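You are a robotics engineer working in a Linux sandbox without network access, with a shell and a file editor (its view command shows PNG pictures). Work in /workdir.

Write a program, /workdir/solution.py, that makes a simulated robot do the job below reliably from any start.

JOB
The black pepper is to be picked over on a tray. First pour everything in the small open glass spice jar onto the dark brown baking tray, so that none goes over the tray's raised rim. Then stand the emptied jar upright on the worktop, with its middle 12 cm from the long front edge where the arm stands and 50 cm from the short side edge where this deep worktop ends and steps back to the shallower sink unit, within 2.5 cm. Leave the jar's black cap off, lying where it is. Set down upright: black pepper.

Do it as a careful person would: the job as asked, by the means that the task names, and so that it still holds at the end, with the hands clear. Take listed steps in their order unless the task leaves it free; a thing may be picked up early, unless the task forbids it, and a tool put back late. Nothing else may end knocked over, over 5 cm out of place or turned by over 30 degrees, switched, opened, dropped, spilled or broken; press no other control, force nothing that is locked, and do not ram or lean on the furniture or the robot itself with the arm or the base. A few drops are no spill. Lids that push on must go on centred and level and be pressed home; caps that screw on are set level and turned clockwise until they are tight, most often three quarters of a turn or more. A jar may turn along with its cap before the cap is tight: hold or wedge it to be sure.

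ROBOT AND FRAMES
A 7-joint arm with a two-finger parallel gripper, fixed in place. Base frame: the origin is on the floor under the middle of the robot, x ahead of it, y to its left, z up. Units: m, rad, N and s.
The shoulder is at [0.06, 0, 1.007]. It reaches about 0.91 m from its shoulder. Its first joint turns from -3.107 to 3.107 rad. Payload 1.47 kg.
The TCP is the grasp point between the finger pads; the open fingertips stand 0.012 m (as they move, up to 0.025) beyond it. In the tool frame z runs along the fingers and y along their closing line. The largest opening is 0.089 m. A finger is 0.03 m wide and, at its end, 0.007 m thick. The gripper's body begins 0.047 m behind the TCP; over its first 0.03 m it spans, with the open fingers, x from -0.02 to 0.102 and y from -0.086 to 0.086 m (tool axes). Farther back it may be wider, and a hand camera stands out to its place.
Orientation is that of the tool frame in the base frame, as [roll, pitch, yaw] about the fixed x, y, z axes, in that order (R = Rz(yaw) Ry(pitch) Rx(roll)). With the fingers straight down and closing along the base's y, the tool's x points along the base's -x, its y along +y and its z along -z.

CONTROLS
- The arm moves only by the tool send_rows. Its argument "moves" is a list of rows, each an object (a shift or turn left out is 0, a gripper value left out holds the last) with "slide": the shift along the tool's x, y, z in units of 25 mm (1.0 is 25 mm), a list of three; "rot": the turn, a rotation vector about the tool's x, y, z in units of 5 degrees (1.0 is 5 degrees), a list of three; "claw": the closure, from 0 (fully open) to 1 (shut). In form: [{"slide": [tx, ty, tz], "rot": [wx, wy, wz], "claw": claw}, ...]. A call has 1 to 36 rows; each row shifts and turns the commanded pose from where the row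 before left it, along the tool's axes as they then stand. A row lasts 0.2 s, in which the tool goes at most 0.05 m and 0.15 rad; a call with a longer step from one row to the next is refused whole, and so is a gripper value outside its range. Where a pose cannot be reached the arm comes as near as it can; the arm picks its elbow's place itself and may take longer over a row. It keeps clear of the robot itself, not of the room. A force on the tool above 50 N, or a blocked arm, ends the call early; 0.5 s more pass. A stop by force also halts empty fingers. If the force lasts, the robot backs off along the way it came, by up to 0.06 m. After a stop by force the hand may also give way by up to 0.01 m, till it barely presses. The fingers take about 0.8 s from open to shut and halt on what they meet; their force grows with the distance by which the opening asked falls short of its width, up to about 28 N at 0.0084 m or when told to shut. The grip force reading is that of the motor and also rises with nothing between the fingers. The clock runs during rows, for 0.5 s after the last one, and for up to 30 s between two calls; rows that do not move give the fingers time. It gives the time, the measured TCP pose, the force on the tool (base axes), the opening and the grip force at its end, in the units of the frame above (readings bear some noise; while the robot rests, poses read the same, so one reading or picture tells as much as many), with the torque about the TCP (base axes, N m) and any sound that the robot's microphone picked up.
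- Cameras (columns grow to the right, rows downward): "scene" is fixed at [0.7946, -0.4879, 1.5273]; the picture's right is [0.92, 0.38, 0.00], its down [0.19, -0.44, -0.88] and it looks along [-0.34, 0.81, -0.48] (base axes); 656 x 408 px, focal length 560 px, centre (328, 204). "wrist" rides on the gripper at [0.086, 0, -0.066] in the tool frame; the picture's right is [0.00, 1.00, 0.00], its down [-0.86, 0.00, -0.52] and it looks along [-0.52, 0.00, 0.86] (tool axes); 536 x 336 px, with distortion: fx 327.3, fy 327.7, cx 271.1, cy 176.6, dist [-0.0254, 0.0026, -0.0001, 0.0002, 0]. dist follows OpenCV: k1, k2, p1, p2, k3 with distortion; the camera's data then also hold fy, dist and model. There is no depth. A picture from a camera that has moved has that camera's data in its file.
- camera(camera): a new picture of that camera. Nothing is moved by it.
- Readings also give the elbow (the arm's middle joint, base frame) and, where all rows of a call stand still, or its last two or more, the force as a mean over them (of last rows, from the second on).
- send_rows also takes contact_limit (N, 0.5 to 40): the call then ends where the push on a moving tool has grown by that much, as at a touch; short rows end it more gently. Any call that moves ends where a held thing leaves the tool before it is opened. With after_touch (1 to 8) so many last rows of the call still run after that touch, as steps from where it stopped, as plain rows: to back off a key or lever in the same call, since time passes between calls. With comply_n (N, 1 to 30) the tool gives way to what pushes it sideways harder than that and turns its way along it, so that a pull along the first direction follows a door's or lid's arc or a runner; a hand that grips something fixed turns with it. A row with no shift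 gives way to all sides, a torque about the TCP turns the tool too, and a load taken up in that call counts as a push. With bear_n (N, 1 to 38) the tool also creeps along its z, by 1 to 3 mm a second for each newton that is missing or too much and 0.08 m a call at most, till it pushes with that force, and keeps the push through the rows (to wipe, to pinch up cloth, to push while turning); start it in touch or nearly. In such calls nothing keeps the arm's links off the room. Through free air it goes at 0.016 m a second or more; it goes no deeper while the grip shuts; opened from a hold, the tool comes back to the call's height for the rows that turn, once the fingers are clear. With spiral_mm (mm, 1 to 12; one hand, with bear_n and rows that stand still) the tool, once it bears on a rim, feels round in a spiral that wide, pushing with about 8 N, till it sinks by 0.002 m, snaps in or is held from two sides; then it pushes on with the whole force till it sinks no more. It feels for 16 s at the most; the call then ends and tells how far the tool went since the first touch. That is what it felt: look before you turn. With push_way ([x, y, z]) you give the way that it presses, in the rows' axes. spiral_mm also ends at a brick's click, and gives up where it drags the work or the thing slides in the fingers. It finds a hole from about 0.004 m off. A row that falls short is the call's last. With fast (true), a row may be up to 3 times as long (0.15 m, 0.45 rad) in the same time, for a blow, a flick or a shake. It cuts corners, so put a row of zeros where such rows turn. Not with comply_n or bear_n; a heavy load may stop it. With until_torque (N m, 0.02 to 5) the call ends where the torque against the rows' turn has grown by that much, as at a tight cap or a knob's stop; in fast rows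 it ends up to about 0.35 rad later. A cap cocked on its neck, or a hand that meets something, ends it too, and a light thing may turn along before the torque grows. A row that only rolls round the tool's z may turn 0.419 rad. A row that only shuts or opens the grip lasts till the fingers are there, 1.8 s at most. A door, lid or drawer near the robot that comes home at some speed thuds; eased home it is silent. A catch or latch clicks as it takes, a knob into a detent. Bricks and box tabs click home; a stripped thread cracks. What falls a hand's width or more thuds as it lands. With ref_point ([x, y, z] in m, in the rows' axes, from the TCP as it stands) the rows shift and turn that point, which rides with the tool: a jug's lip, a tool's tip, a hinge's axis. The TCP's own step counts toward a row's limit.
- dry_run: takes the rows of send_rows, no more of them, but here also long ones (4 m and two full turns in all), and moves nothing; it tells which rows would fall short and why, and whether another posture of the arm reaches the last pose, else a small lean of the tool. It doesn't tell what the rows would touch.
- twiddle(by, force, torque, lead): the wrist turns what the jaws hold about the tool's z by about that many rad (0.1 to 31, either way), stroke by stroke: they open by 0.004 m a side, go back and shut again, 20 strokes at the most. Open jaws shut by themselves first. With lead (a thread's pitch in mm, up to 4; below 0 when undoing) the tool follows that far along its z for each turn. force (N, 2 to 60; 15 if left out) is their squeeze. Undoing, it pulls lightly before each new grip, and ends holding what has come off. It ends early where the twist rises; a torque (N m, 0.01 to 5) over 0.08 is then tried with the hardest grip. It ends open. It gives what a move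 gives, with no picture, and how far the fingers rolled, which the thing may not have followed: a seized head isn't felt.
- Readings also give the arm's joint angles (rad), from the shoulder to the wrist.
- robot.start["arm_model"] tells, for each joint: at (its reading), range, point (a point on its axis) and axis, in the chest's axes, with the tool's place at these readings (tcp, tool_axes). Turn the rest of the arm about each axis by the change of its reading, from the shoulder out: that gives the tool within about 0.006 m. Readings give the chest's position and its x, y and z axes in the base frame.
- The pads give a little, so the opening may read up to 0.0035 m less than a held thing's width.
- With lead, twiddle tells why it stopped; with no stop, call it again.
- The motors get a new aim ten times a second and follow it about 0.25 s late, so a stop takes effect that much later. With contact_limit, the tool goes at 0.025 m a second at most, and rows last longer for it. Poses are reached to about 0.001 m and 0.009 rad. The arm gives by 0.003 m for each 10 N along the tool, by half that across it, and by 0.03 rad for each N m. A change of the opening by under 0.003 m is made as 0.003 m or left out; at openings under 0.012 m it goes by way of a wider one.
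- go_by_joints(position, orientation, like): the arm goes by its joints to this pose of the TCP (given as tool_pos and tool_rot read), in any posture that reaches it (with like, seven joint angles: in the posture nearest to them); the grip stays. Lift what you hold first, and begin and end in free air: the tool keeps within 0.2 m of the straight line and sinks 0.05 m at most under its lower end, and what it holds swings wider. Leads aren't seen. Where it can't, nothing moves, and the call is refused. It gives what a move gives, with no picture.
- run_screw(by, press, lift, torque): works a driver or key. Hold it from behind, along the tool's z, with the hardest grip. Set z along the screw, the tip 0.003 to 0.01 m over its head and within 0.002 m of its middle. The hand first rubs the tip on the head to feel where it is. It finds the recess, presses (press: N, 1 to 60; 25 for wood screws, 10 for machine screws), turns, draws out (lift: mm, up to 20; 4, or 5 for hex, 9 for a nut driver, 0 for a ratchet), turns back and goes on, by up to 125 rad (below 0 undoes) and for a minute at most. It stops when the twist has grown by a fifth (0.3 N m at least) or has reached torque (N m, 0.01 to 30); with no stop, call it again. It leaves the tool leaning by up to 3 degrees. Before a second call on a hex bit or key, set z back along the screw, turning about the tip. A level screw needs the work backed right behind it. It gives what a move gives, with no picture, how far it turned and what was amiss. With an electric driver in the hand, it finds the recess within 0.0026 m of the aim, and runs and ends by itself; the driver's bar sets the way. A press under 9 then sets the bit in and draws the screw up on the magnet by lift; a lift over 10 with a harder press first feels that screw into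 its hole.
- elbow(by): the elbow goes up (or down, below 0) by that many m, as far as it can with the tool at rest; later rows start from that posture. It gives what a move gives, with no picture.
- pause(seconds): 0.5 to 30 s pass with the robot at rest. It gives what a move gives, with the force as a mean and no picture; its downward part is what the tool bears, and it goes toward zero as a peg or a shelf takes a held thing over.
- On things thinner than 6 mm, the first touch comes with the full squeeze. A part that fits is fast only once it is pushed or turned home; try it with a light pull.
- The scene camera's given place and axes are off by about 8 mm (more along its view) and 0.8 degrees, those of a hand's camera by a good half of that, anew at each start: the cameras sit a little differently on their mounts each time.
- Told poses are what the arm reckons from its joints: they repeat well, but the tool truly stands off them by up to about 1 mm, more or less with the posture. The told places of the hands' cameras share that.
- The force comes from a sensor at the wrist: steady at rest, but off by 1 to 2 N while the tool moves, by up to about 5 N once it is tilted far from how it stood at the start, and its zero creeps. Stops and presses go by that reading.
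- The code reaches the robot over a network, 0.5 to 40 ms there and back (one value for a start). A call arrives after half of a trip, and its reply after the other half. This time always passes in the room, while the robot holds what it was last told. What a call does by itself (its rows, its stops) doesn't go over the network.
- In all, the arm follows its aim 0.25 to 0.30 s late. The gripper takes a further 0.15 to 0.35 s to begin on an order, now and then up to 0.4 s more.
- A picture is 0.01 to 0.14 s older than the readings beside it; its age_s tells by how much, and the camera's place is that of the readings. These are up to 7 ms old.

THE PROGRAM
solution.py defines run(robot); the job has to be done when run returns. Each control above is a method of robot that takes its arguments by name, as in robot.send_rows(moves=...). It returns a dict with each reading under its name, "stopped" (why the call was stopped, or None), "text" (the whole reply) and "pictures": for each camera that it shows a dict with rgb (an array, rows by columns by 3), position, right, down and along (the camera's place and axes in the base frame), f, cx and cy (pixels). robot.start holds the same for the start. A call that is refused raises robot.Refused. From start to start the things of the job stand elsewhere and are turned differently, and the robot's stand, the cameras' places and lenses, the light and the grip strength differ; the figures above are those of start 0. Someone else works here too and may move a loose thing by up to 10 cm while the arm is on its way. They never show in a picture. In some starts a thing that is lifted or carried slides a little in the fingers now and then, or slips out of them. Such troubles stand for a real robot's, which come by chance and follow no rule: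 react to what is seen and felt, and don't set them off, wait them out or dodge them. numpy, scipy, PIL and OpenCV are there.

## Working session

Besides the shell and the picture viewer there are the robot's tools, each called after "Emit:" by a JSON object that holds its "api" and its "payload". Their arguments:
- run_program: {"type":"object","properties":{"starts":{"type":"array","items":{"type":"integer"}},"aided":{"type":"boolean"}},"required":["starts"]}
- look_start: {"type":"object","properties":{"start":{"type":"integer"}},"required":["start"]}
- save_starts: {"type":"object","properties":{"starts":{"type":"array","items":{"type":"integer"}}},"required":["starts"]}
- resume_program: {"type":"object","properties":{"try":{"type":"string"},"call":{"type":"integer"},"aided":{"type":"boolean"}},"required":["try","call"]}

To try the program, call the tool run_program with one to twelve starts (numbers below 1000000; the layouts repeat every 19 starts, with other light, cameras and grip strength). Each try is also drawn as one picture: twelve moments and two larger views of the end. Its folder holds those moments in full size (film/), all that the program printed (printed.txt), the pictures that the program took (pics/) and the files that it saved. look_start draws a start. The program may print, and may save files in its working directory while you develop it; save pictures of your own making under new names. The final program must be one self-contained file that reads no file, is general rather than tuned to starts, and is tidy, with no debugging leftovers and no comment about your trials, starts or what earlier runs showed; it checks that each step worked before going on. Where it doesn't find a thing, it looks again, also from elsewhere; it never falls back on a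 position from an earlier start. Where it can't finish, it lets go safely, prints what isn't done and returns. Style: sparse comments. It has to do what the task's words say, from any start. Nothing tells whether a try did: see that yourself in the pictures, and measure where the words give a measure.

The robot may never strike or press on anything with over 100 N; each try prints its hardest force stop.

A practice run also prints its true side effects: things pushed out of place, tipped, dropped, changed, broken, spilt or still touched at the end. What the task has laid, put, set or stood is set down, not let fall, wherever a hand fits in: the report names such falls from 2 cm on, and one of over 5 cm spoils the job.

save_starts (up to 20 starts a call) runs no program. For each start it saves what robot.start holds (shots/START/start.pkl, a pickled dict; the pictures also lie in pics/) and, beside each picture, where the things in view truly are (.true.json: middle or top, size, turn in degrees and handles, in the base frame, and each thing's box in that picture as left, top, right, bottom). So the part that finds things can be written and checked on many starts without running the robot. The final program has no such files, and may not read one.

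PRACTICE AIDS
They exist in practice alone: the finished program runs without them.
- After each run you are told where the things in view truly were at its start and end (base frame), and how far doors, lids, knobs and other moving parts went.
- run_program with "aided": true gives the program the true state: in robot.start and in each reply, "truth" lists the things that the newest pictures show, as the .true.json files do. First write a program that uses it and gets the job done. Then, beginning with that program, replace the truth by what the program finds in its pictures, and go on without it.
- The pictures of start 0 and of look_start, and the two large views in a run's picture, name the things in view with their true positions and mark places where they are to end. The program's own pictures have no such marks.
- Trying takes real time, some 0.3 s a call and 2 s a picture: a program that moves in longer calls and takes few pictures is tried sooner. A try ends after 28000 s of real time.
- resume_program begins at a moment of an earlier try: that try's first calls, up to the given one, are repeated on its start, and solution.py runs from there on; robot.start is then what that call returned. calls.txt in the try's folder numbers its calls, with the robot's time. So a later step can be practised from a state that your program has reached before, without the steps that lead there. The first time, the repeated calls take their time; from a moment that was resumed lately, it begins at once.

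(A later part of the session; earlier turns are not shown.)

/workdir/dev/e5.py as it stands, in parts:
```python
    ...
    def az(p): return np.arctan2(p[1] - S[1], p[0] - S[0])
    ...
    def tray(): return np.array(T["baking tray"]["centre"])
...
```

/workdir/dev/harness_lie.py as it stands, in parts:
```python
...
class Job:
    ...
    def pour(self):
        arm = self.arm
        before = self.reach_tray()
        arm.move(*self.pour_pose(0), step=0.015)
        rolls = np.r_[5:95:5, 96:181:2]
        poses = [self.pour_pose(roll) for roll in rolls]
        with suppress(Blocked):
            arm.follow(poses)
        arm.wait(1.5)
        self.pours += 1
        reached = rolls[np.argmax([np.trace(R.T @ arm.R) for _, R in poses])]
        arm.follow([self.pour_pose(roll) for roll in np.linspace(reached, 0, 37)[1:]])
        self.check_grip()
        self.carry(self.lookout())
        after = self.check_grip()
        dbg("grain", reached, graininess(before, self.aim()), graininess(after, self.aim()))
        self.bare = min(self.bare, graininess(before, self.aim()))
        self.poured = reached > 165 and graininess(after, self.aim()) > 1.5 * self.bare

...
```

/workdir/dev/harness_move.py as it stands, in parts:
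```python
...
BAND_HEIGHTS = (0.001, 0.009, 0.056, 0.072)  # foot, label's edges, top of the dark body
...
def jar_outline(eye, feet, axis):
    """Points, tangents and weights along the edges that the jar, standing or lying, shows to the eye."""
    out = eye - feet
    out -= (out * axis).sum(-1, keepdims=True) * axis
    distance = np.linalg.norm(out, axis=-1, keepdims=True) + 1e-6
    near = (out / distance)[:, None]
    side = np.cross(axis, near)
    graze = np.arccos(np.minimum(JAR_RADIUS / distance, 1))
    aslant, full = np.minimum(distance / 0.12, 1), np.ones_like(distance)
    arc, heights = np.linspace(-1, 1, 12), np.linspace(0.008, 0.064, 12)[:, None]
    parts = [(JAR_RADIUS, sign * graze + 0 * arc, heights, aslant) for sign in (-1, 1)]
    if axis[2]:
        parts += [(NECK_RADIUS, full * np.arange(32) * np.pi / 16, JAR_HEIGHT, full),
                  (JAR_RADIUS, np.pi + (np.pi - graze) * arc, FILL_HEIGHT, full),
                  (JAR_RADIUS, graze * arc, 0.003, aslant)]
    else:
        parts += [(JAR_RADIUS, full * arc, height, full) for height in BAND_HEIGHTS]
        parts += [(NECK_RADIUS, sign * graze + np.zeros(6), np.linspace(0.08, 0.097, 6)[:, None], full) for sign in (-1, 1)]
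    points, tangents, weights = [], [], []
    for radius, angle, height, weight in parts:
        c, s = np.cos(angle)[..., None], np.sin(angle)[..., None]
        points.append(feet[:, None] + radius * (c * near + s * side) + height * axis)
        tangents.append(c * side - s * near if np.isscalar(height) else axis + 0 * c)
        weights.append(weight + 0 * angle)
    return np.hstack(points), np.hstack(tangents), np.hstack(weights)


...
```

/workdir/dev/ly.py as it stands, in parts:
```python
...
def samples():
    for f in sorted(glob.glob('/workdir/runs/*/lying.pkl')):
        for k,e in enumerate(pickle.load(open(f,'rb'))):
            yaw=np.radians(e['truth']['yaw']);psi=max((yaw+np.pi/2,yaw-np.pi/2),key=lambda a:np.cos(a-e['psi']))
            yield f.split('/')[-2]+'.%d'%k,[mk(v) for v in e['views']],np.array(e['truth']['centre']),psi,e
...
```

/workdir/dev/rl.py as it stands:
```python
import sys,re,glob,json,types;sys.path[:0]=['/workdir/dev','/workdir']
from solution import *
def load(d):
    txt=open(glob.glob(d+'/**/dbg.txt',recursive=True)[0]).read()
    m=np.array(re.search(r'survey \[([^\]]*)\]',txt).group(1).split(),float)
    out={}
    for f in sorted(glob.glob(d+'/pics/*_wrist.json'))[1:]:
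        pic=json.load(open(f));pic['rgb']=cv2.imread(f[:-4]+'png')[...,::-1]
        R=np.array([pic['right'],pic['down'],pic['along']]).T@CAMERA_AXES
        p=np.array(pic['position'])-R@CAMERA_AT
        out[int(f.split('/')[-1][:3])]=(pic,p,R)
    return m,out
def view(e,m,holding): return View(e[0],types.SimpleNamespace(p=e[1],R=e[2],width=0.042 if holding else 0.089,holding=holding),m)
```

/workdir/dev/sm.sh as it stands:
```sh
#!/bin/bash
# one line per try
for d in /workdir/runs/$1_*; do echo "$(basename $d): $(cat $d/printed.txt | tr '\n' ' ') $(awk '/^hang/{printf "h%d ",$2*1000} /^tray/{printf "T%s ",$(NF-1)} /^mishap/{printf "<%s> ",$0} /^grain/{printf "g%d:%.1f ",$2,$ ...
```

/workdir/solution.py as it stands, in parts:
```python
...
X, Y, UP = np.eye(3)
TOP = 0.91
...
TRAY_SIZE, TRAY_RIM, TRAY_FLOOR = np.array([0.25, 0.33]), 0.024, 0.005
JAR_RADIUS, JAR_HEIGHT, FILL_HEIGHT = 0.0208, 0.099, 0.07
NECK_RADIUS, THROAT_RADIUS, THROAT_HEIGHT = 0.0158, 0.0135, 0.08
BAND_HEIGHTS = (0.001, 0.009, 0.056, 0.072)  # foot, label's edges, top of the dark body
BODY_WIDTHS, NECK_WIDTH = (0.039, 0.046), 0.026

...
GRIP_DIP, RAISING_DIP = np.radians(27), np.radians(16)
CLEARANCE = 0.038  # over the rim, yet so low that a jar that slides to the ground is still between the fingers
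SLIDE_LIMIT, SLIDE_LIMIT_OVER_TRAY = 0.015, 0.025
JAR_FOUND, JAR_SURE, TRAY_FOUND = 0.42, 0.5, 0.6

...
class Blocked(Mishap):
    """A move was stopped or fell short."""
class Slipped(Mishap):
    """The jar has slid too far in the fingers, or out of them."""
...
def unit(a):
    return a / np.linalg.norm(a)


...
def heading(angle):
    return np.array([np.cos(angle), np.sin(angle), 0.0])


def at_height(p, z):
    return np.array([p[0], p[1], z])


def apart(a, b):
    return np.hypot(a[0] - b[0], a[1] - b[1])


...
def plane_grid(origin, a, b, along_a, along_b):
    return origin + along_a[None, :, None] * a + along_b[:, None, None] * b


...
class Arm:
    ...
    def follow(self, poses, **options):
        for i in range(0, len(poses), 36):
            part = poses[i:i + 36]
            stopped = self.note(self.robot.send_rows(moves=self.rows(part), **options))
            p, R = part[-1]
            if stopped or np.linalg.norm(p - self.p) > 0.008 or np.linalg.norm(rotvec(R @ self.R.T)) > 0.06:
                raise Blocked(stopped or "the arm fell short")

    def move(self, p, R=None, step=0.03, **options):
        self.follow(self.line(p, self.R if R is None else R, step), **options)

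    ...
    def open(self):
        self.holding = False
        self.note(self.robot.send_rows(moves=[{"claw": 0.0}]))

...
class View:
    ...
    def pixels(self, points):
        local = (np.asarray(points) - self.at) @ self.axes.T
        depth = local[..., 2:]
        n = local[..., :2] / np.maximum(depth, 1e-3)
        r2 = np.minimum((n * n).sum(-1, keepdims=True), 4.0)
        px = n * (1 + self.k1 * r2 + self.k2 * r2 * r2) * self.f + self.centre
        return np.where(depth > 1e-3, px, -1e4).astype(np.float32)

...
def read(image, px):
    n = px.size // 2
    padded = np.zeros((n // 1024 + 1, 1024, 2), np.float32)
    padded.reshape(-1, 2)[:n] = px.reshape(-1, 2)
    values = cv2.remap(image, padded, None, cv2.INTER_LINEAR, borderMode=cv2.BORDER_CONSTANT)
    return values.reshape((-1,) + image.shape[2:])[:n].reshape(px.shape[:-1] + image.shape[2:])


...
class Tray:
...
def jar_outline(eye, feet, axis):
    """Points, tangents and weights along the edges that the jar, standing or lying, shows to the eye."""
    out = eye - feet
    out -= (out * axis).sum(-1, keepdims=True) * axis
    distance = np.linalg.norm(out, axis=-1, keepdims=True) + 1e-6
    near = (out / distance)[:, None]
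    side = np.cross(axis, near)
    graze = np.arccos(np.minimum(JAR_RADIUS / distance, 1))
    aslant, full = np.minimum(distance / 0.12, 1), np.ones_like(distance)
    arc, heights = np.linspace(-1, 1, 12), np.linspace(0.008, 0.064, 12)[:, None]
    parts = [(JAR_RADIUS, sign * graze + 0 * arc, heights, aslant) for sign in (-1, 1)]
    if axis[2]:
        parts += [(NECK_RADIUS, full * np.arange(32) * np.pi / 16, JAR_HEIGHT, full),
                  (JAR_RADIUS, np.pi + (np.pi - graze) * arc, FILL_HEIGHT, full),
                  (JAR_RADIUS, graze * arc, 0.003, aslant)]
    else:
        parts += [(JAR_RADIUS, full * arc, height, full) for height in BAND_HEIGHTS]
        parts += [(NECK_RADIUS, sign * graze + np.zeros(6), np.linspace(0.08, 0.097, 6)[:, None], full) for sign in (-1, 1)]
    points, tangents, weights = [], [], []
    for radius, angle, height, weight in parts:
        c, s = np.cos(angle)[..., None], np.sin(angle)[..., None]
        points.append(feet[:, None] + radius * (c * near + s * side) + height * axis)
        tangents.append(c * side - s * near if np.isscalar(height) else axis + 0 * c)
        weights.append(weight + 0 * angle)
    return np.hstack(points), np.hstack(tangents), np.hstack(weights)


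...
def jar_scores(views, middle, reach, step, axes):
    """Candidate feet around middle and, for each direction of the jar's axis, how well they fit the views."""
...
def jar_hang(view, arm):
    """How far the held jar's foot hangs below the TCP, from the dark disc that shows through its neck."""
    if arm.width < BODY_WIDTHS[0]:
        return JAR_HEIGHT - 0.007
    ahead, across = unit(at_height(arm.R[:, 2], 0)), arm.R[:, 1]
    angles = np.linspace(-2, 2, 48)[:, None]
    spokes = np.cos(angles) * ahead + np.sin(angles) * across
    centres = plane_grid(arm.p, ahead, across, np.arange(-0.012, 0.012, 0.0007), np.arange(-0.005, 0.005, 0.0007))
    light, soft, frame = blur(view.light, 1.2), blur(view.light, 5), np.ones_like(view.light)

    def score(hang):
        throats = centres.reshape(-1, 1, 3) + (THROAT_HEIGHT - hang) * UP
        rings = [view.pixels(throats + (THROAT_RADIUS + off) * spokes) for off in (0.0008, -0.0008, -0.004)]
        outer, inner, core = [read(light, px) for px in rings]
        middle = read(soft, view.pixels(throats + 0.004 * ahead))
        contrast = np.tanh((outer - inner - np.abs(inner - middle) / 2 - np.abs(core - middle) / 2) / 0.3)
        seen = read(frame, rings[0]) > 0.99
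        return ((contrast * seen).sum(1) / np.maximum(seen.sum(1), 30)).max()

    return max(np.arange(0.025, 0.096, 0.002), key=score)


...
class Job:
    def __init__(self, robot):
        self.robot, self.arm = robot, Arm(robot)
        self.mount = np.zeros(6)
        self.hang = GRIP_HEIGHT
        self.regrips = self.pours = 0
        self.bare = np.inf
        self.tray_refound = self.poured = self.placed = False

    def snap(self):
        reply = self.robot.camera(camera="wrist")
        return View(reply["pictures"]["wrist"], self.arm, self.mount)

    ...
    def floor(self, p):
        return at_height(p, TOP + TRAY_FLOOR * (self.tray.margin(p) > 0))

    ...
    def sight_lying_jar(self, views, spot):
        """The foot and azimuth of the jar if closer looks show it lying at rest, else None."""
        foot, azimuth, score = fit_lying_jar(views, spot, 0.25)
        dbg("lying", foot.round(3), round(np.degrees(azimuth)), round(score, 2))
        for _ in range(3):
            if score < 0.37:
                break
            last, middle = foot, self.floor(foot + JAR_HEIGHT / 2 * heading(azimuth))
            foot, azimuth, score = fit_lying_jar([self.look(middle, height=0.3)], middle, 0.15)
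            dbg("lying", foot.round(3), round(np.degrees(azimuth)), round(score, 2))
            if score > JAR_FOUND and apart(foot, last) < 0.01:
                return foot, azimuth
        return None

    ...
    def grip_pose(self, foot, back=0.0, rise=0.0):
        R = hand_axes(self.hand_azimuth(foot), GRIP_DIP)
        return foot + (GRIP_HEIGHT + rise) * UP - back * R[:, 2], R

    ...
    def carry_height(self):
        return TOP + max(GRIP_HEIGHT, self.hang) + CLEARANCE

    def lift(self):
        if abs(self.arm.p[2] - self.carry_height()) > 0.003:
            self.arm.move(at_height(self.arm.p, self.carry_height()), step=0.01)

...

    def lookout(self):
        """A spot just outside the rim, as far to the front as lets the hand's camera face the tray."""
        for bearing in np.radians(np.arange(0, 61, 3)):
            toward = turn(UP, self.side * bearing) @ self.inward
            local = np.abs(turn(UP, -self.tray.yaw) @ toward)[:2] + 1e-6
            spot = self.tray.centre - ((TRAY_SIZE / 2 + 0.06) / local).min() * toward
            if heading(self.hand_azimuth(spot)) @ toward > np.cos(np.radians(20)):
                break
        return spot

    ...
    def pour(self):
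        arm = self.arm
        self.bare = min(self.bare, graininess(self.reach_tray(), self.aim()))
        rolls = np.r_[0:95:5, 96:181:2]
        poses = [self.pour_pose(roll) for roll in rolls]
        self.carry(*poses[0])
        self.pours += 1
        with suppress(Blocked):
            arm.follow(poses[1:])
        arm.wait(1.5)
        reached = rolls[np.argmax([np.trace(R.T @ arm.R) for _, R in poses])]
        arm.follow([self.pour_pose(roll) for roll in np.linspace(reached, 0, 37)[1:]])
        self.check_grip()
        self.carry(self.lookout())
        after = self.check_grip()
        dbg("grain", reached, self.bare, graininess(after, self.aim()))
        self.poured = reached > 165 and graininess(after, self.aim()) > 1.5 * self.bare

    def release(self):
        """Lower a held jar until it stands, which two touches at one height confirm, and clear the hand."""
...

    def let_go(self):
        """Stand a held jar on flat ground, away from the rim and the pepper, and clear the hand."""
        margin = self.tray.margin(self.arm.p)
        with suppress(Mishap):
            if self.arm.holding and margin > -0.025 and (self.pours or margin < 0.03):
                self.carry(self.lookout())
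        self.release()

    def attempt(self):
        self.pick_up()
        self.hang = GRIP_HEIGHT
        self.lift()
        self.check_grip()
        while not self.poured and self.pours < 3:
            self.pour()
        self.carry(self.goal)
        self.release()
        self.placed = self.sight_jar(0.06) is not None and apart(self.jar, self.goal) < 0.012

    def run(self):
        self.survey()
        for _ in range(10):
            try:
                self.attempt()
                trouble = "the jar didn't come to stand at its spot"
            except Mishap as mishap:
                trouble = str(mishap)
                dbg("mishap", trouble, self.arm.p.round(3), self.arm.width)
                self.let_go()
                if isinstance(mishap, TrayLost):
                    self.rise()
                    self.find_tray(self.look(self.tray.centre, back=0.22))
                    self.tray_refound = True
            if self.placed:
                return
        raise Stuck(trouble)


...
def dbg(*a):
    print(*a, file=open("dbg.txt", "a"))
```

```bash
cd /workdir; python - <<'E'
s=open('solution.py').read()
def rep(a,b):
    global s
    assert s.count(a)==1,(s.count(a),a)
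    s=s.replace(a,b)
def block(start,end,new):
    global s
    i=s.index(start);j=s.index(end,i)
    s=s[:i]+new+s[j:]
block("CLEARANCE = 0.038","JAR_FOUND","CLEARANCE = TRAY_RIM + 0.01\nLOOSE_HANG = 0.068  # any lower, the pads have too little of the jar's body\n")
rep('''    """How far the held jar's foot hangs below the TCP, from the dark disc that shows through its neck."""
    if arm.width < BODY_WIDTHS[0]:
        return JAR_HEIGHT - 0.007
''','''    """How far the held jar's foot hangs below the TCP, from the dark disc in its neck; at most if it is askew."""
''')
rep('''    return max(np.arange(0.025, 0.096, 0.002), key=score)
''','''    hang = max(np.arange(0.025, 0.096, 0.002), key=score)
    return hang if score(hang) > 0.25 and arm.width > BODY_WIDTHS[0] else JAR_HEIGHT
''')
rep("self.regrips = self.pours = 0","self.pours = 0")
block("    def lift(self):","    def lookout(self):",'''    def lift(self, extra=0.0):
        if abs(self.carry_height() + extra - self.arm.p[2]) > 0.003:
            self.arm.move(at_height(self.arm.p, self.carry_height() + extra), step=0.01)

    def carry(self, p, R=None):
        """Bring the jar over p by feel: where the load changes, see how it hangs and go on a little higher."""
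        arm = self.arm
        R = self.grip_pose(p)[1] if R is None else R
        for stops in range(8):
            self.lift(0.003 * stops)
            try:
                return arm.move(at_height(p, arm.p[2]), R, step=0.01, contact_limit=1 + 0.15 * stops)
            except Blocked as b:
                dbg("stop", round(self.tray.margin(arm.p), 3), round(apart(p, arm.p), 3), str(b)[:50])
            self.check_grip()
        raise Blocked("the jar's way is blocked")

    def check_grip(self):
        view = self.snap()
        self.hang = jar_hang(view, self.arm)
        dbg("hang", round(self.hang, 3), self.arm.p.round(3), self.arm.width)
        if self.hang > LOOSE_HANG:
            raise Slipped("the jar slid down in the fingers")
        return view

''')
block("    def let_go(self):","    def attempt(self):",'''    def let_go(self):
        """Stand a held jar on flat ground, off the rim, and clear the hand."""
        arm = self.arm
        with suppress(Mishap):
            if arm.holding and self.hang <= LOOSE_HANG and self.tray.margin(arm.p) > -0.03:
                self.carry(self.lookout())
        margin, inward = self.tray.margin(arm.p), unit(at_height(self.tray.centre - arm.p, 0))
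        with suppress(Mishap):
            if arm.holding and abs(margin) < 0.03:
                arm.move(arm.p + 0.005 * UP, step=0.005)
                arm.move(arm.p + np.copysign(0.045, margin) * inward, step=0.005)
        self.release()

''')
rep("        self.carry(*poses[0])\n        self.pours += 1","        self.pours += 1")
rep("arm.follow(poses[1:])","arm.follow(poses)")
rep("for _ in range(10):\n            try:\n                self.attempt()","for _ in range(14):\n            try:\n                self.attempt()")
open('solution.py','w').write(s)
E
sed -i 's#/^over/{printf "o "}#/^over/{printf "o "} /^stop/{printf "[X %s %s] ",$2,$3} /^lying/{printf "L%s ",$NF}#; s#printf "<%s> ",$0#printf "<%s %s> ",$4,$NF#' dev/sm.sh; python -c "import solution"; cat dev/ly.py; cat dev/t14.py
```

```text
from rl import *
import pickle
def mk(d):
    v=View.__new__(View);v.__dict__.update(d);v.rgb=d['rgb'].astype(np.float32);v.free=d['free'].astype(np.float32)
    v.light=np.log(v.rgb.mean(2)+6);return v
def samples():
    for f in sorted(glob.glob('/workdir/runs/*/lying.pkl')):
        for k,e in enumerate(pickle.load(open(f,'rb'))):
            yaw=np.radians(e['truth']['yaw']);psi=max((yaw+np.pi/2,yaw-np.pi/2),key=lambda a:np.cos(a-e['psi']))
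            yield f.split('/')[-2]+'.%d'%k,[mk(v) for v in e['views']],np.array(e['truth']['centre']),psi,e
if __name__=='__main__':
    tiles=[]
    for n,V,c,psi,e in samples():
        a=heading(psi);b=np.cross(UP,a)
        g=plane_grid(c,a,b,np.arange(-0.08,0.08,0.0006),np.arange(-0.045,0.045,0.0006))
        row=[read(v.rgb,v.pixels(g)) for v in(V[0],V[2])]
        for r in row:
            for h in range(0,11): r[:8 if h%5==0 else 4,int((0.03+h*0.01)/0.0006)]=(0,255,0)
        tiles.append(np.hstack(row))
    while len(tiles)%3: tiles.append(0*tiles[0])
    cv2.imwrite('/workdir/dev/a.png',np.vstack([np.hstack(tiles[i:i+3]) for i in range(0,len(tiles),3)])[...,::-1])
from ly import *
import time
for n,V,c,psi,e in samples():
    out=n
    for W,mid,reach in((V[:2],at_height(e['spot'],TOP),0.25),(V[2:],at_height(c,TOP),0.12)):
        t=time.time();f,az,q=fit_lying_jar(W,mid,reach);dt=time.time()-t
        C=f+0.05*heading(az)
        feet,sc=jar_scores(W,at_height(c+0.03*heading(psi),f[2]),0.03,0.001,[heading(psi+np.pi)])
        out+=' | err %2.0f ang %4.0f q%.2f flip %.2f stand %.2f %.1fs'%(1e3*apart(C,c),np.degrees(wrap(az-psi)),q,sc.max(),fit_jar(W,mid,reach)[1],dt)
    print(out)
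```

Emit:
{"api": "run_program", "payload": {"starts": [163,164,165,166,167,168,169,170,171,172,175,177]}}

```text
start 163: the program ran to its end; ended at 107 s after 50 calls; force stops 0; side effects: none; picture: runs/023_start163/film.png
truly, at the start (base frame, m): black pepper jar middle [0.374, -0.368, 0.96], turned 156.0 degrees; baking tray middle [0.523, -0.549, 0.922], turned -135.0 degrees; front ledge top [-0.184, -0.806, 0.91], turned -135.0 degrees; lid middle [0.481, -0.155, 0.919], turned -135.0 degrees
truly, at the end (base frame, m): black pepper jar middle [0.293, -0.301, 0.96], turned 136.0 degrees; baking tray middle [0.523, -0.549, 0.922], turned -135.0 degrees; front ledge top [-0.184, -0.806, 0.91], turned -135.0 degrees; lid middle [0.481, -0.155, 0.919], turned -135.0 degrees; wooden spoon middle [0.644, -0.389, 0.918], turned -43.0 degrees

start 164: the program ran to its end; ended at 117 s after 62 calls; force stops 0; side effects: none; picture: runs/023_start164/film.png
truly, at the start (base frame, m): black pepper jar middle [0.379, 0.263, 0.96], turned -144.0 degrees; baking tray middle [0.693, 0.449, 0.922], turned -37.0 degrees; lid middle [0.297, 0.481, 0.919], turned -45.0 degrees
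truly, at the end (base frame, m): black pepper jar middle [0.446, 0.293, 0.96], turned -155.0 degrees; baking tray middle [0.693, 0.449, 0.922], turned -37.0 degrees; lid middle [0.297, 0.481, 0.919], turned -45.0 degrees
truly, parts that move: top pan unit pan drawer slides from 0 (shut) to 475 (open) mm: 0 at the start, 0 to 0 on the way, 0 at the end

start 165: the program ran to its end; ended at 128 s after 57 calls; force stops 0; side effects: none; picture: runs/023_start165/film.png
truly, at the start (base frame, m): black pepper jar middle [0.267, -0.437, 0.96], turned 90.0 degrees; baking tray middle [0.676, -0.184, 0.922], turned -69.0 degrees; front ledge top [0.39, -0.8, 0.91], turned -90.0 degrees
truly, at the end (base frame, m): black pepper jar middle [0.37, -0.105, 0.96], turned 102.0 degrees; baking tray middle [0.676, -0.184, 0.922], turned -69.0 degrees; front ledge top [0.39, -0.8, 0.91], turned -90.0 degrees

start 166: the program ran to its end; ended at 119 s after 55 calls; force stops 0; side effects: none; picture: runs/023_start166/film.png
truly, at the start (base frame, m): black pepper jar middle [0.198, 0.389, 0.96], turned -10.0 degrees; baking tray middle [0.546, 0.504, 0.922], turned -49.0 degrees; lid middle [0.085, 0.552, 0.919], turned -45.0 degrees
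truly, at the end (base frame, m): black pepper jar middle [0.234, 0.363, 0.96], turned -14.0 degrees; baking tray middle [0.546, 0.504, 0.922], turned -49.0 degrees; lid middle [0.085, 0.552, 0.919], turned -45.0 degrees; top pan unit pan drawer middle [0.268, 0.496, 0.784], slid to 0.0 (shut 0.0, open 0.475)
truly, parts that move: top pan unit pan drawer slides from 0 (shut) to 475 (open) mm: 0 at the start, 0 to 0 on the way, 0 at the end

start 167: the program ran to its end; ended at 116 s after 67 calls; force stops 0; side effects: none; picture: runs/023_start167/film.png
truly, at the start (base frame, m): black pepper jar middle [0.396, 0.2, 0.96], turned -68.0 degrees; baking tray middle [0.661, 0.393, 0.922], turned -136.0 degrees; front ledge top [0.912, -0.219, 0.91], turned -45.0 degrees
truly, at the end (base frame, m): black pepper jar middle [0.408, 0.255, 0.96], turned -68.0 degrees; baking tray middle [0.661, 0.393, 0.922], turned -136.0 degrees; front ledge top [0.912, -0.219, 0.91], turned -45.0 degrees; lid middle [0.261, 0.446, 0.919], turned -45.0 degrees; top pan unit pan drawer middle [0.445, 0.39, 0.784], slid to 0.0 (shut 0.0, open 0.475)
truly, parts that move: top pan unit pan drawer slides from 0 (shut) to 475 (open) mm: 0 at the start, 0 to 0 on the way, 0 at the end; oven mode dial turns from 0 (shut) to 270 (open) degrees: 0 at the start, 0 to 0 on the way, 0 at the end; middle pan unit pan drawer slides from 0 (shut) to 475 (open) mm: 0 at the start, 0 to 0 on the way, 0 at the end

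start 168: the program ran to its end; ended at 101 s after 47 calls; force stops 0; side effects: none; picture: runs/023_start168/film.png
truly, at the start (base frame, m): black pepper jar middle [0.665, 0.156, 0.96], turned 144.0 degrees; baking tray middle [0.69, 0.523, 0.922], turned -45.0 degrees; front ledge top [0.948, -0.184, 0.91], turned -45.0 degrees
truly, at the end (base frame, m): black pepper jar middle [0.447, 0.284, 0.96], turned 172.0 degrees; baking tray middle [0.69, 0.523, 0.922], turned -45.0 degrees; lid middle [0.297, 0.481, 0.919], turned -45.0 degrees
truly, parts that move: top pan unit pan drawer slides from 0 (shut) to 475 (open) mm: 0 at the start, 0 to 0 on the way, 0 at the end

start 169: the program ran to its end; ended at 116 s after 58 calls; force stops 0; side effects: none; picture: runs/023_start169/film.png
truly, at the start (base frame, m): black pepper jar middle [0.416, 0.212, 0.96], turned -2.0 degrees; baking tray middle [0.767, 0.355, 0.922], turned 136.0 degrees; front ledge top [0.948, -0.255, 0.91], turned -45.0 degrees
truly, at the end (base frame, m): black pepper jar middle [0.447, 0.22, 0.96], turned -9.0 degrees; baking tray middle [0.767, 0.355, 0.922], turned 135.0 degrees; lid middle [0.297, 0.41, 0.919], turned -45.0 degrees; top pan unit pan drawer middle [0.48, 0.355, 0.784], slid to 0.0 (shut 0.0, open 0.475)
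truly, parts that move: top pan unit pan drawer slides from 0 (shut) to 475 (open) mm: 0 at the start, 0 to 0 on the way, 0 at the end; middle pan unit pan drawer slides from 0 (shut) to 475 (open) mm: 0 at the start, 0 to 0 on the way, 0 at the end

start 170: the program ran to its end; ended at 112 s after 56 calls; force stops 0; side effects: none; picture: runs/023_start170/film.png
truly, at the start (base frame, m): black pepper jar middle [0.546, 0.043, 0.96], turned 35.0 degrees; baking tray middle [0.709, 0.414, 0.922], turned -136.0 degrees; lid middle [0.297, 0.41, 0.919], turned -45.0 degrees
truly, at the end (base frame, m): black pepper jar middle [0.446, 0.218, 0.96], turned 65.0 degrees; baking tray middle [0.709, 0.414, 0.922], turned -136.0 degrees; lid middle [0.297, 0.41, 0.919], turned -45.0 degrees
truly, parts that move: top pan unit pan drawer slides from 0 (shut) to 475 (open) mm: 0 at the start, 0 to 0 on the way, 0 at the end

start 171: the program ran to its end; ended at 105 s after 48 calls; force stops 0; side effects: none; picture: runs/023_start171/film.png
truly, at the start (base frame, m): black pepper jar middle [0.655, 0.091, 0.96], turned -33.0 degrees; baking tray middle [0.655, 0.417, 0.922], turned -45.0 degrees; lid middle [0.262, 0.375, 0.919], turned -45.0 degrees
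truly, at the end (base frame, m): black pepper jar middle [0.414, 0.179, 0.96], turned 18.0 degrees; baking tray middle [0.655, 0.417, 0.922], turned -45.0 degrees; lid middle [0.262, 0.375, 0.919], turned -45.0 degrees; top pan unit pan drawer middle [0.445, 0.319, 0.784], slid to 0.0 (shut 0.0, open 0.475)
truly, parts that move: top pan unit pan drawer slides from 0 (shut) to 475 (open) mm: 0 at the start, 0 to 0 on the way, 0 at the end; middle pan unit pan drawer slides from 0 (shut) to 475 (open) mm: 0 at the start, 0 to 0 on the way, 0 at the end

start 172: the program ran to its end; ended at 109 s after 56 calls; force stops 0; side effects: none; picture: runs/023_start172/film.png
truly, at the start (base frame, m): black pepper jar middle [0.482, 0.49, 0.96], turned -155.0 degrees; baking tray middle [0.191, 0.726, 0.922], turned -88.0 degrees; front ledge top [0.8, 0.39, 0.91], turned 0.0 degrees
truly, at the end (base frame, m): black pepper jar middle [0.11, 0.367, 0.96], turned -95.0 degrees; baking tray middle [0.191, 0.726, 0.922], turned -88.0 degrees; lid middle [-0.13, 0.4, 0.919], turned 0.0 degrees

start 175: the program ran to its end; ended at 116 s after 59 calls; force stops 0; side effects: none; picture: runs/023_start175/film.png
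truly, at the start (base frame, m): black pepper jar middle [0.303, -0.325, 0.96], turned -146.0 degrees; baking tray middle [0.594, -0.478, 0.922], turned -135.0 degrees; front ledge top [-0.113, -0.735, 0.91], turned -135.0 degrees
truly, at the end (base frame, m): black pepper jar middle [0.36, -0.231, 0.96], turned -133.0 degrees; baking tray middle [0.594, -0.478, 0.922], turned -135.0 degrees; front ledge top [-0.113, -0.735, 0.91], turned -135.0 degrees; lid middle [0.552, -0.085, 0.919], turned -135.0 degrees; top pan unit pan drawer middle [0.496, -0.268, 0.784], slid to 0.0 (shut 0.0, open 0.475)
truly, parts that move: top pan unit pan drawer slides from 0 (shut) to 475 (open) mm: 0 at the start, 0 to 0 on the way, 0 at the end; oven mode dial turns from 0 (shut) to 270 (open) degrees: 0 at the start, 0 to 0 on the way, 0 at the end; middle pan unit pan drawer slides from 0 (shut) to 475 (open) mm: 0 at the start, 0 to 0 on the way, 0 at the end

start 177: the program ran to its end; ended at 115 s after 69 calls; force stops 0; side effects: none; picture: runs/023_start177/film.png
truly, at the start (base frame, m): black pepper jar middle [0.413, 0.217, 0.96], turned -11.0 degrees; baking tray middle [0.598, 0.433, 0.922], turned 123.0 degrees; lid middle [0.191, 0.446, 0.919], turned -45.0 degrees
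truly, at the end (base frame, m): black pepper jar middle [0.337, 0.258, 0.96], turned 6.0 degrees; baking tray middle [0.598, 0.433, 0.922], turned 123.0 degrees; lid middle [0.191, 0.446, 0.919], turned -45.0 degrees
truly, parts that move: top pan unit pan drawer slides from 0 (shut) to 475 (open) mm: 0 at the start, 0 to 0 on the way, 0 at the end; middle pan unit pan drawer slides from 0 (shut) to 475 (open) mm: 0 at the start, 0 to 0 on the way, 0 at the end
```

```bash
cd /workdir; dev/sm.sh 023; cat > dev/t20.py <<'E'
from ly import *
import solution as S
def extra():
    m,P=load('/workdir/runs/020_start144')
    c=np.array([0.456,-0.268,0.932])
    for a,b in ((62,67),(73,78),(94,96)):
        yield '144.%d'%a,[view(P[k],m,False) for k in (a,b)],c,np.radians(76)
if __name__=='__main__':
  tiles=[]
  for n,V,c,psi in extra():
    feet,sc=jar_scores(V,at_height(c-0.05*heading(psi),TOP+JAR_RADIUS),0.012,0.001,[heading(psi+np.radians(d)) for d in (-4,0,4)])
    print(n,sc.max(),feet[sc.max(0).argmax()])
    a=heading(psi);b=np.cross(UP,a)
    g=plane_grid(c,a,b,np.arange(-0.08,0.08,0.0004),np.arange(-0.045,0.045,0.0004))
    tiles.append(np.hstack([read(v.rgb,v.pixels(g)) for v in V]))
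  cv2.imwrite('/workdir/dev/a.png',np.vstack(tiles)[...,::-1].astype(np.uint8))
E
cd dev; python t20.py
```

```text
023_start163:  s0.65 s0.63 s0.67 h49 h49 T0.99 h49 o h49 h49 g180:5.5 [X -0.145 0.038] h55 s0.66 
023_start164:  s0.58 s0.62 s0.6 h51 [X -0.092 0.055] h53 h51 T0.95 [X 0.009 0.187] h51 [X 0.045 0.149] h53 h51 o h51 h51 g180:6.3 [X -0.083 0.065] h53 [X -0.102 0.015] h51 s0.63 
023_start165:  s0.67 s0.63 s0.63 h49 [X -0.183 0.316] h49 [X -0.124 0.243] h49 h49 T0.97 h49 o h49 h49 g180:7.0 [X -0.057 0.111] h51 s0.61 
023_start166:  s0.59 s0.6 s0.61 h49 [X -0.123 0.158] h49 h51 T0.99 h49 o h49 h51 g180:8.3 [X -0.142 0.047] h51 s0.59 
023_start167:  s0.65 s0.63 s0.63 h51 [X -0.195 0.157] h51 [X -0.185 0.146] h51 h51 T0.97 [X -0.03 0.19] h51 h51 o h51 [X 0.105 0.219] h51 [X -0.033 0.031] h51 h51 g180:8.9 [X -0.072 0.129] h51 [X -0.087 0.106] h51 s0.62 
023_start168:  s0.6 s0.58 s0.59 h47 h47 T0.97 h45 o h45 h49 g180:9.8 s0.61 
023_start169:  s0.67 s0.67 s0.66 h55 [X -0.177 0.186] h55 [X -0.129 0.109] h55 h55 T0.87 h55 o h53 h53 g180:7.7 [X -0.152 0.005] h55 s0.67 
023_start170:  s0.61 s0.63 s0.65 h51 [X -0.185 0.15] h53 [X -0.172 0.135] h53 h53 T0.9 h53 o h51 h53 g180:9.6 [X -0.119 0.092] h53 s0.63 
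023_start171:  s0.64 s0.63 s0.62 h49 h49 T0.99 h49 o h49 h55 g180:9.8 s0.61 
023_start172:  s0.6 s0.56 s0.53 h51 [X -0.118 0.256] h49 [X -0.08 0.091] h49 h49 T0.92 h47 o h49 h51 g180:4.9 [X -0.221 0.01] h49 s0.59 
023_start175:  s0.61 s0.6 s0.6 h49 [X -0.15 0.199] h49 [X -0.117 0.126] h49 h51 T0.99 h49 o h49 [X 0.075 0.247] h49 h51 g180:5.5 [X -0.151 0.028] h49 s0.59 
023_start177:  s0.63 s0.64 s0.63 h51 [X -0.099 0.053] h51 h51 T0.98 [X -0.052 0.283] h51 [X -0.007 0.222] h51 h51 o h51 [X 0.08 0.267] h51 [X 0.038 0.134] h55 [X -0.059 0.002] h51 h51 g180:8.1 [X -0.067 0.14] h51 [X -0.104 0.078] h51 s0.64 
144.62 0.3462364798412767 [ 0.44090391 -0.31651479  0.9308    ]
144.73 0.4002830427877295 [ 0.44090391 -0.31651479  0.9308    ]
144.94 0.26354022606201827 [ 0.44090391 -0.32351479  0.9308    ]
```

View /workdir/dev/a.png

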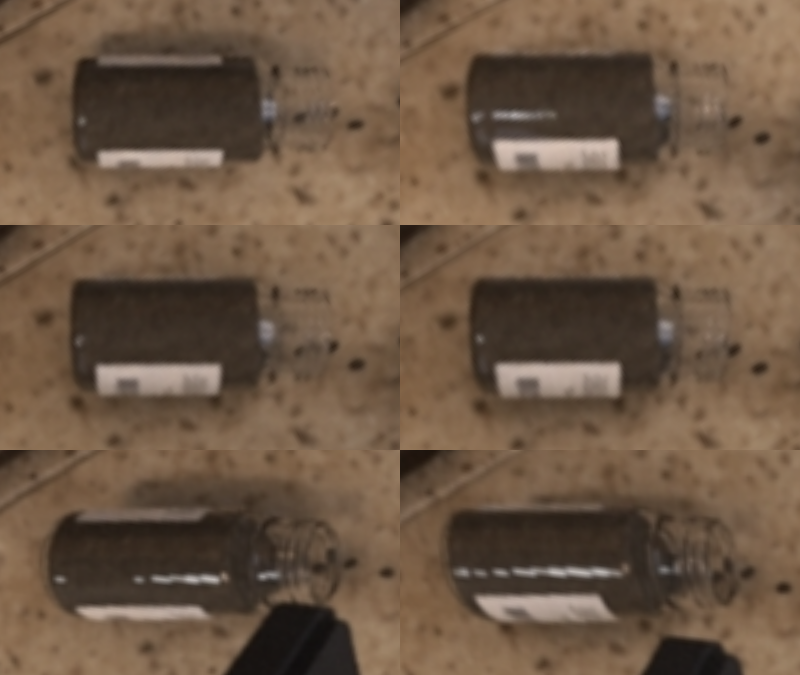

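```bash
cd /workdir/dev; cat > t21.py <<'E'
from t20 import *
import inspect
from multiprocessing import Pool
src=inspect.getsource(S.jar_outline)
def setv(wl,wn,we):
    t=src.replace("[(JAR_RADIUS, full * arc, height, full) for height in BAND_HEIGHTS]","[(JAR_RADIUS, full * arc, height, w*full) for height,w in zip(BAND_HEIGHTS,(%f,%f,%f,%f))]"%(we,wl,wl,we)).replace("[:, None], full) for sign","[:, None], %f*full) for sign"%wn)
    exec(t,S.__dict__)
pos=[]
for n,V,c,psi,e in samples(): pos+=[(n,V[:2],c,psi),(n+'c',V[2:],c,psi)]
ex=list(extra());pos+=ex+[(n+'s',V[:1],c,psi) for n,V,c,psi in ex[:2]]
m,P=load('/workdir/runs/021_start158');pos.append(('158',[view(P[111],m,False)],np.r_[0.502,0.28,0.931]+0.05*heading(np.radians(272)),np.radians(272)))
def one(a):
    par,i=a;setv(*par);n,V,c,psi=pos[i]
    mid=at_height(c,TOP+JAR_RADIUS);az=np.radians(np.arange(0,360,10))
    feet,sc=S.jar_scores(V,mid,0.25 if len(V)>1 else 0.15,0.004,[heading(a) for a in az])
    C=feet[None]+0.05*np.array([heading(a) for a in az])[:,None]
    near=np.hypot(*(C-c)[...,:2].transpose(2,0,1))<0.05;ok=near&(np.cos(az-psi)>0.9)[:,None]
    def fine(mask):
        k,j=np.unravel_index(np.where(mask,sc,-9).argmax(),sc.shape)
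        return S.jar_scores(V,feet[j],0.008,0.001,[heading(az[k]+np.radians(d)) for d in range(-8,9,2)])[1].max()
    return sc[ok].max(),sc[near&~ok].max(),sc[~near].max(),fine(ok),fine(~near)
if __name__=='__main__':
  print(len(pos))
  for par in ((1,1,1),(.5,1,1),(.25,1,1),(.4,.6,1.3)):
    R=np.array(Pool(2).map(one,[(par,i) for i in range(len(pos))]))
    print(par,'true fine',np.sort(R[:,3])[:6].round(2),'distr',np.sort(R[:,4])[-3:].round(2),'coarse margin flip',np.sort(R[:,0]-R[:,1])[:3].round(2),'distr',np.sort(R[:,0]-R[:,2])[:4].round(2))
    print('   144:',R[-6:].round(2).tolist())
E
time python t21.py
```

```text
28
(1, 1, 1) true fine [0.27 0.33 0.35 0.4  0.4  0.43] distr [0.4  0.4  0.45] coarse margin flip [-0.04 -0.03 -0.  ] distr [-0.1  -0.08 -0.08 -0.08]
   144: [[0.24, 0.24, 0.33, 0.35, 0.37], [0.28, 0.24, 0.32, 0.4, 0.36], [0.21, 0.25, 0.31, 0.27, 0.33], [0.26, 0.29, 0.34, 0.33, 0.39], [0.27, 0.24, 0.35, 0.4, 0.4], [0.29, 0.23, 0.28, 0.43, 0.34]]
(0.5, 1, 1) true fine [0.32 0.43 0.43 0.44 0.47 0.48] distr [0.4  0.44 0.5 ] coarse margin flip [-0.04 -0.03 -0.  ] distr [-0.09 -0.01 -0.    0.01]
   144: [[0.33, 0.33, 0.3, 0.44, 0.32], [0.34, 0.32, 0.34, 0.48, 0.37], [0.26, 0.3, 0.35, 0.32, 0.38], [0.35, 0.38, 0.31, 0.43, 0.35], [0.35, 0.32, 0.36, 0.48, 0.4], [0.32, 0.29, 0.28, 0.5, 0.35]]
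(0.25, 1, 1) true fine [0.38 0.4  0.44 0.45 0.45 0.46] distr [0.45 0.49 0.53] coarse margin flip [-0.04 -0.03 -0.  ] distr [-0.07  0.    0.    0.01]
   144: [[0.39, 0.39, 0.31, 0.49, 0.32], [0.4, 0.37, 0.35, 0.53, 0.38], [0.31, 0.35, 0.38, 0.38, 0.42], [0.41, 0.44, 0.33, 0.5, 0.36], [0.4, 0.37, 0.37, 0.53, 0.41], [0.34, 0.34, 0.27, 0.55, 0.35]]
(0.4, 0.6, 1.3) true fine [0.38 0.44 0.47 0.48 0.48 0.49] distr [0.42 0.48 0.53] coarse margin flip [-0.04 -0.02  0.  ] distr [-0.02  0.01  0.02  0.02]
   144: [[0.38, 0.38, 0.36, 0.49, 0.39], [0.38, 0.37, 0.34, 0.53, 0.37], [0.31, 0.36, 0.34, 0.38, 0.37], [0.41, 0.43, 0.33, 0.49, 0.38], [0.39, 0.37, 0.37, 0.53, 0.42], [0.34, 0.34, 0.27, 0.54, 0.36]]
real	4m38.641s
user	7m46.510s
sys	0m46.980s
```

```bash
cd /workdir/dev; cat > t22.py <<'E'
from t21 import *
def two(i):
    setv(.5,1,1);n,V,c,psi=pos[i]
    mid=at_height(c,TOP+JAR_RADIUS);az=np.radians(np.arange(0,360,10))
    feet,sc=S.jar_scores(V,mid,0.25 if len(V)>1 else 0.15,0.004,[heading(a) for a in az])
    C=feet[None]+0.05*np.array([heading(a) for a in az])[:,None]
    near=np.hypot(*(C-c)[...,:2].transpose(2,0,1))<0.05
    k,j=np.unravel_index(np.where(~near,sc,-9).argmax(),sc.shape)
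    q=S.jar_scores(V,feet[j],0.008,0.001,[heading(az[k]+np.radians(d)) for d in range(-8,9,2)])[1].max()
    a=heading(az[k]);g=plane_grid(C[k,j],a,np.cross(UP,a),np.arange(-0.08,0.08,0.0006),np.arange(-0.045,0.045,0.0006))
    im=read(V[0].rgb,V[0].pixels(g))[...,::-1].astype(np.uint8).copy();cv2.putText(im,'%s %.2f %d'%(n[-9:],q,len(V)),(3,14),0,.5,(0,255,255))
    return q,im
if __name__=='__main__':
    R=sorted(Pool(2).map(two,range(len(pos))),key=lambda r:-r[0])[:12]
    cv2.imwrite('a.png',np.vstack([np.hstack([r[1] for r in R[i:i+4]]) for i in (0,4,8)]))
E
python t22.py
```

```text
(no output)
```

View /workdir/dev/a.png

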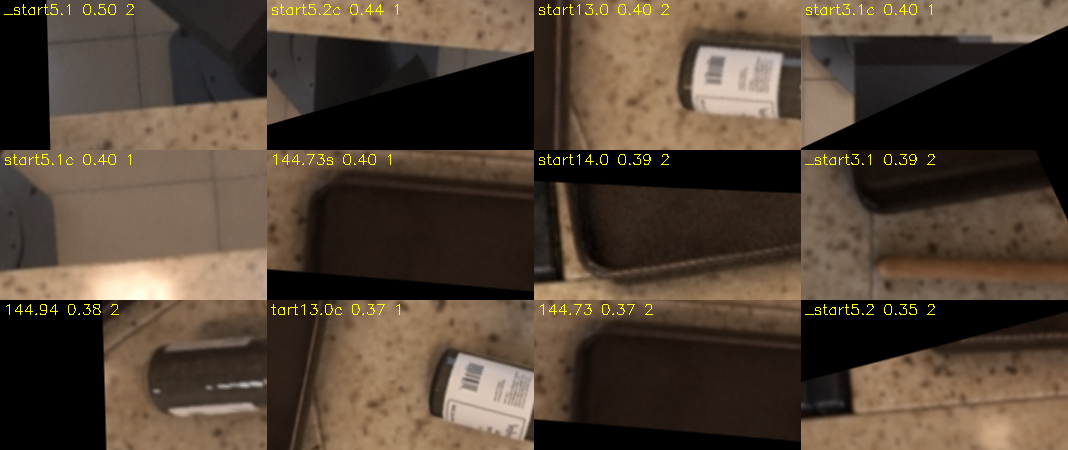

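```bash
cd /workdir; python - <<'E'
s=open('solution.py').read()
def rep(a,b):
    global s
    assert s.count(a)==1,(s.count(a),a)
    s=s.replace(a,b)
def block(start,end,new):
    global s
    i=s.index(start);j=s.index(end,i)
    s=s[:i]+new+s[j:]
rep("BAND_HEIGHTS = (0.001, 0.009, 0.056, 0.072)  # foot, label's edges, top of the dark body\n","BODY_ENDS, LABEL_ENDS = (0.001, 0.072), (0.009, 0.056)\n")
block("        parts += [(JAR_RADIUS, full * arc, height, full) for height in BAND_HEIGHTS]","    points, tangents, weights = [], [], []",
'''        neck = np.linspace(THROAT_HEIGHT, JAR_HEIGHT - 0.002, 6)[:, None]
        parts += [(JAR_RADIUS, full * arc, height, full) for height in BODY_ENDS]
        parts += [(JAR_RADIUS, full * arc, height, full / 2) for height in LABEL_ENDS]
        parts += [(NECK_RADIUS, sign * graze + np.zeros(6), neck, full) for sign in (-1, 1)]
''')
rep('''            if score < 0.37:
                break
            last, middle = foot, self.floor(foot + JAR_HEIGHT / 2 * heading(azimuth))
''','''            last, middle = foot, self.floor(foot + JAR_HEIGHT / 2 * heading(azimuth))
            if score < 0.37 or (middle - self.front) @ self.inward < 0.01:
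                break
''')
block("    def lift(self, extra","    def check_grip(self):",'''    def lift(self, extra=0.0):
        if abs(self.carry_height() + extra - self.arm.p[2]) > 0.003:
            self.arm.move(at_height(self.arm.p, self.carry_height() + extra), step=0.01)

    def carry(self, p, R=None):
        """Bring the jar over p by feel: where the load changes, see how it hangs, and go higher if at the rim."""
        arm, extra = self.arm, 0.0
        R = self.grip_pose(p)[1] if R is None else R
        for stops in range(10):
            self.lift(extra)
            with suppress(Blocked):
                return arm.move(at_height(p, arm.p[2]), R, step=0.01, contact_limit=1 + 0.1 * stops)
            dbg("stop", round(self.tray.margin(arm.p), 3), round(apart(p, arm.p), 3))
            self.check_grip()
            if abs(self.tray.margin(arm.p)) < 0.035:
                extra += 0.005
        raise Blocked("the jar's way is blocked")

''')
open('solution.py','w').write(s)
open('dev/sol_v8.py','w').write(s)
E
python -c "import solution"
```

```text
(no output)
```

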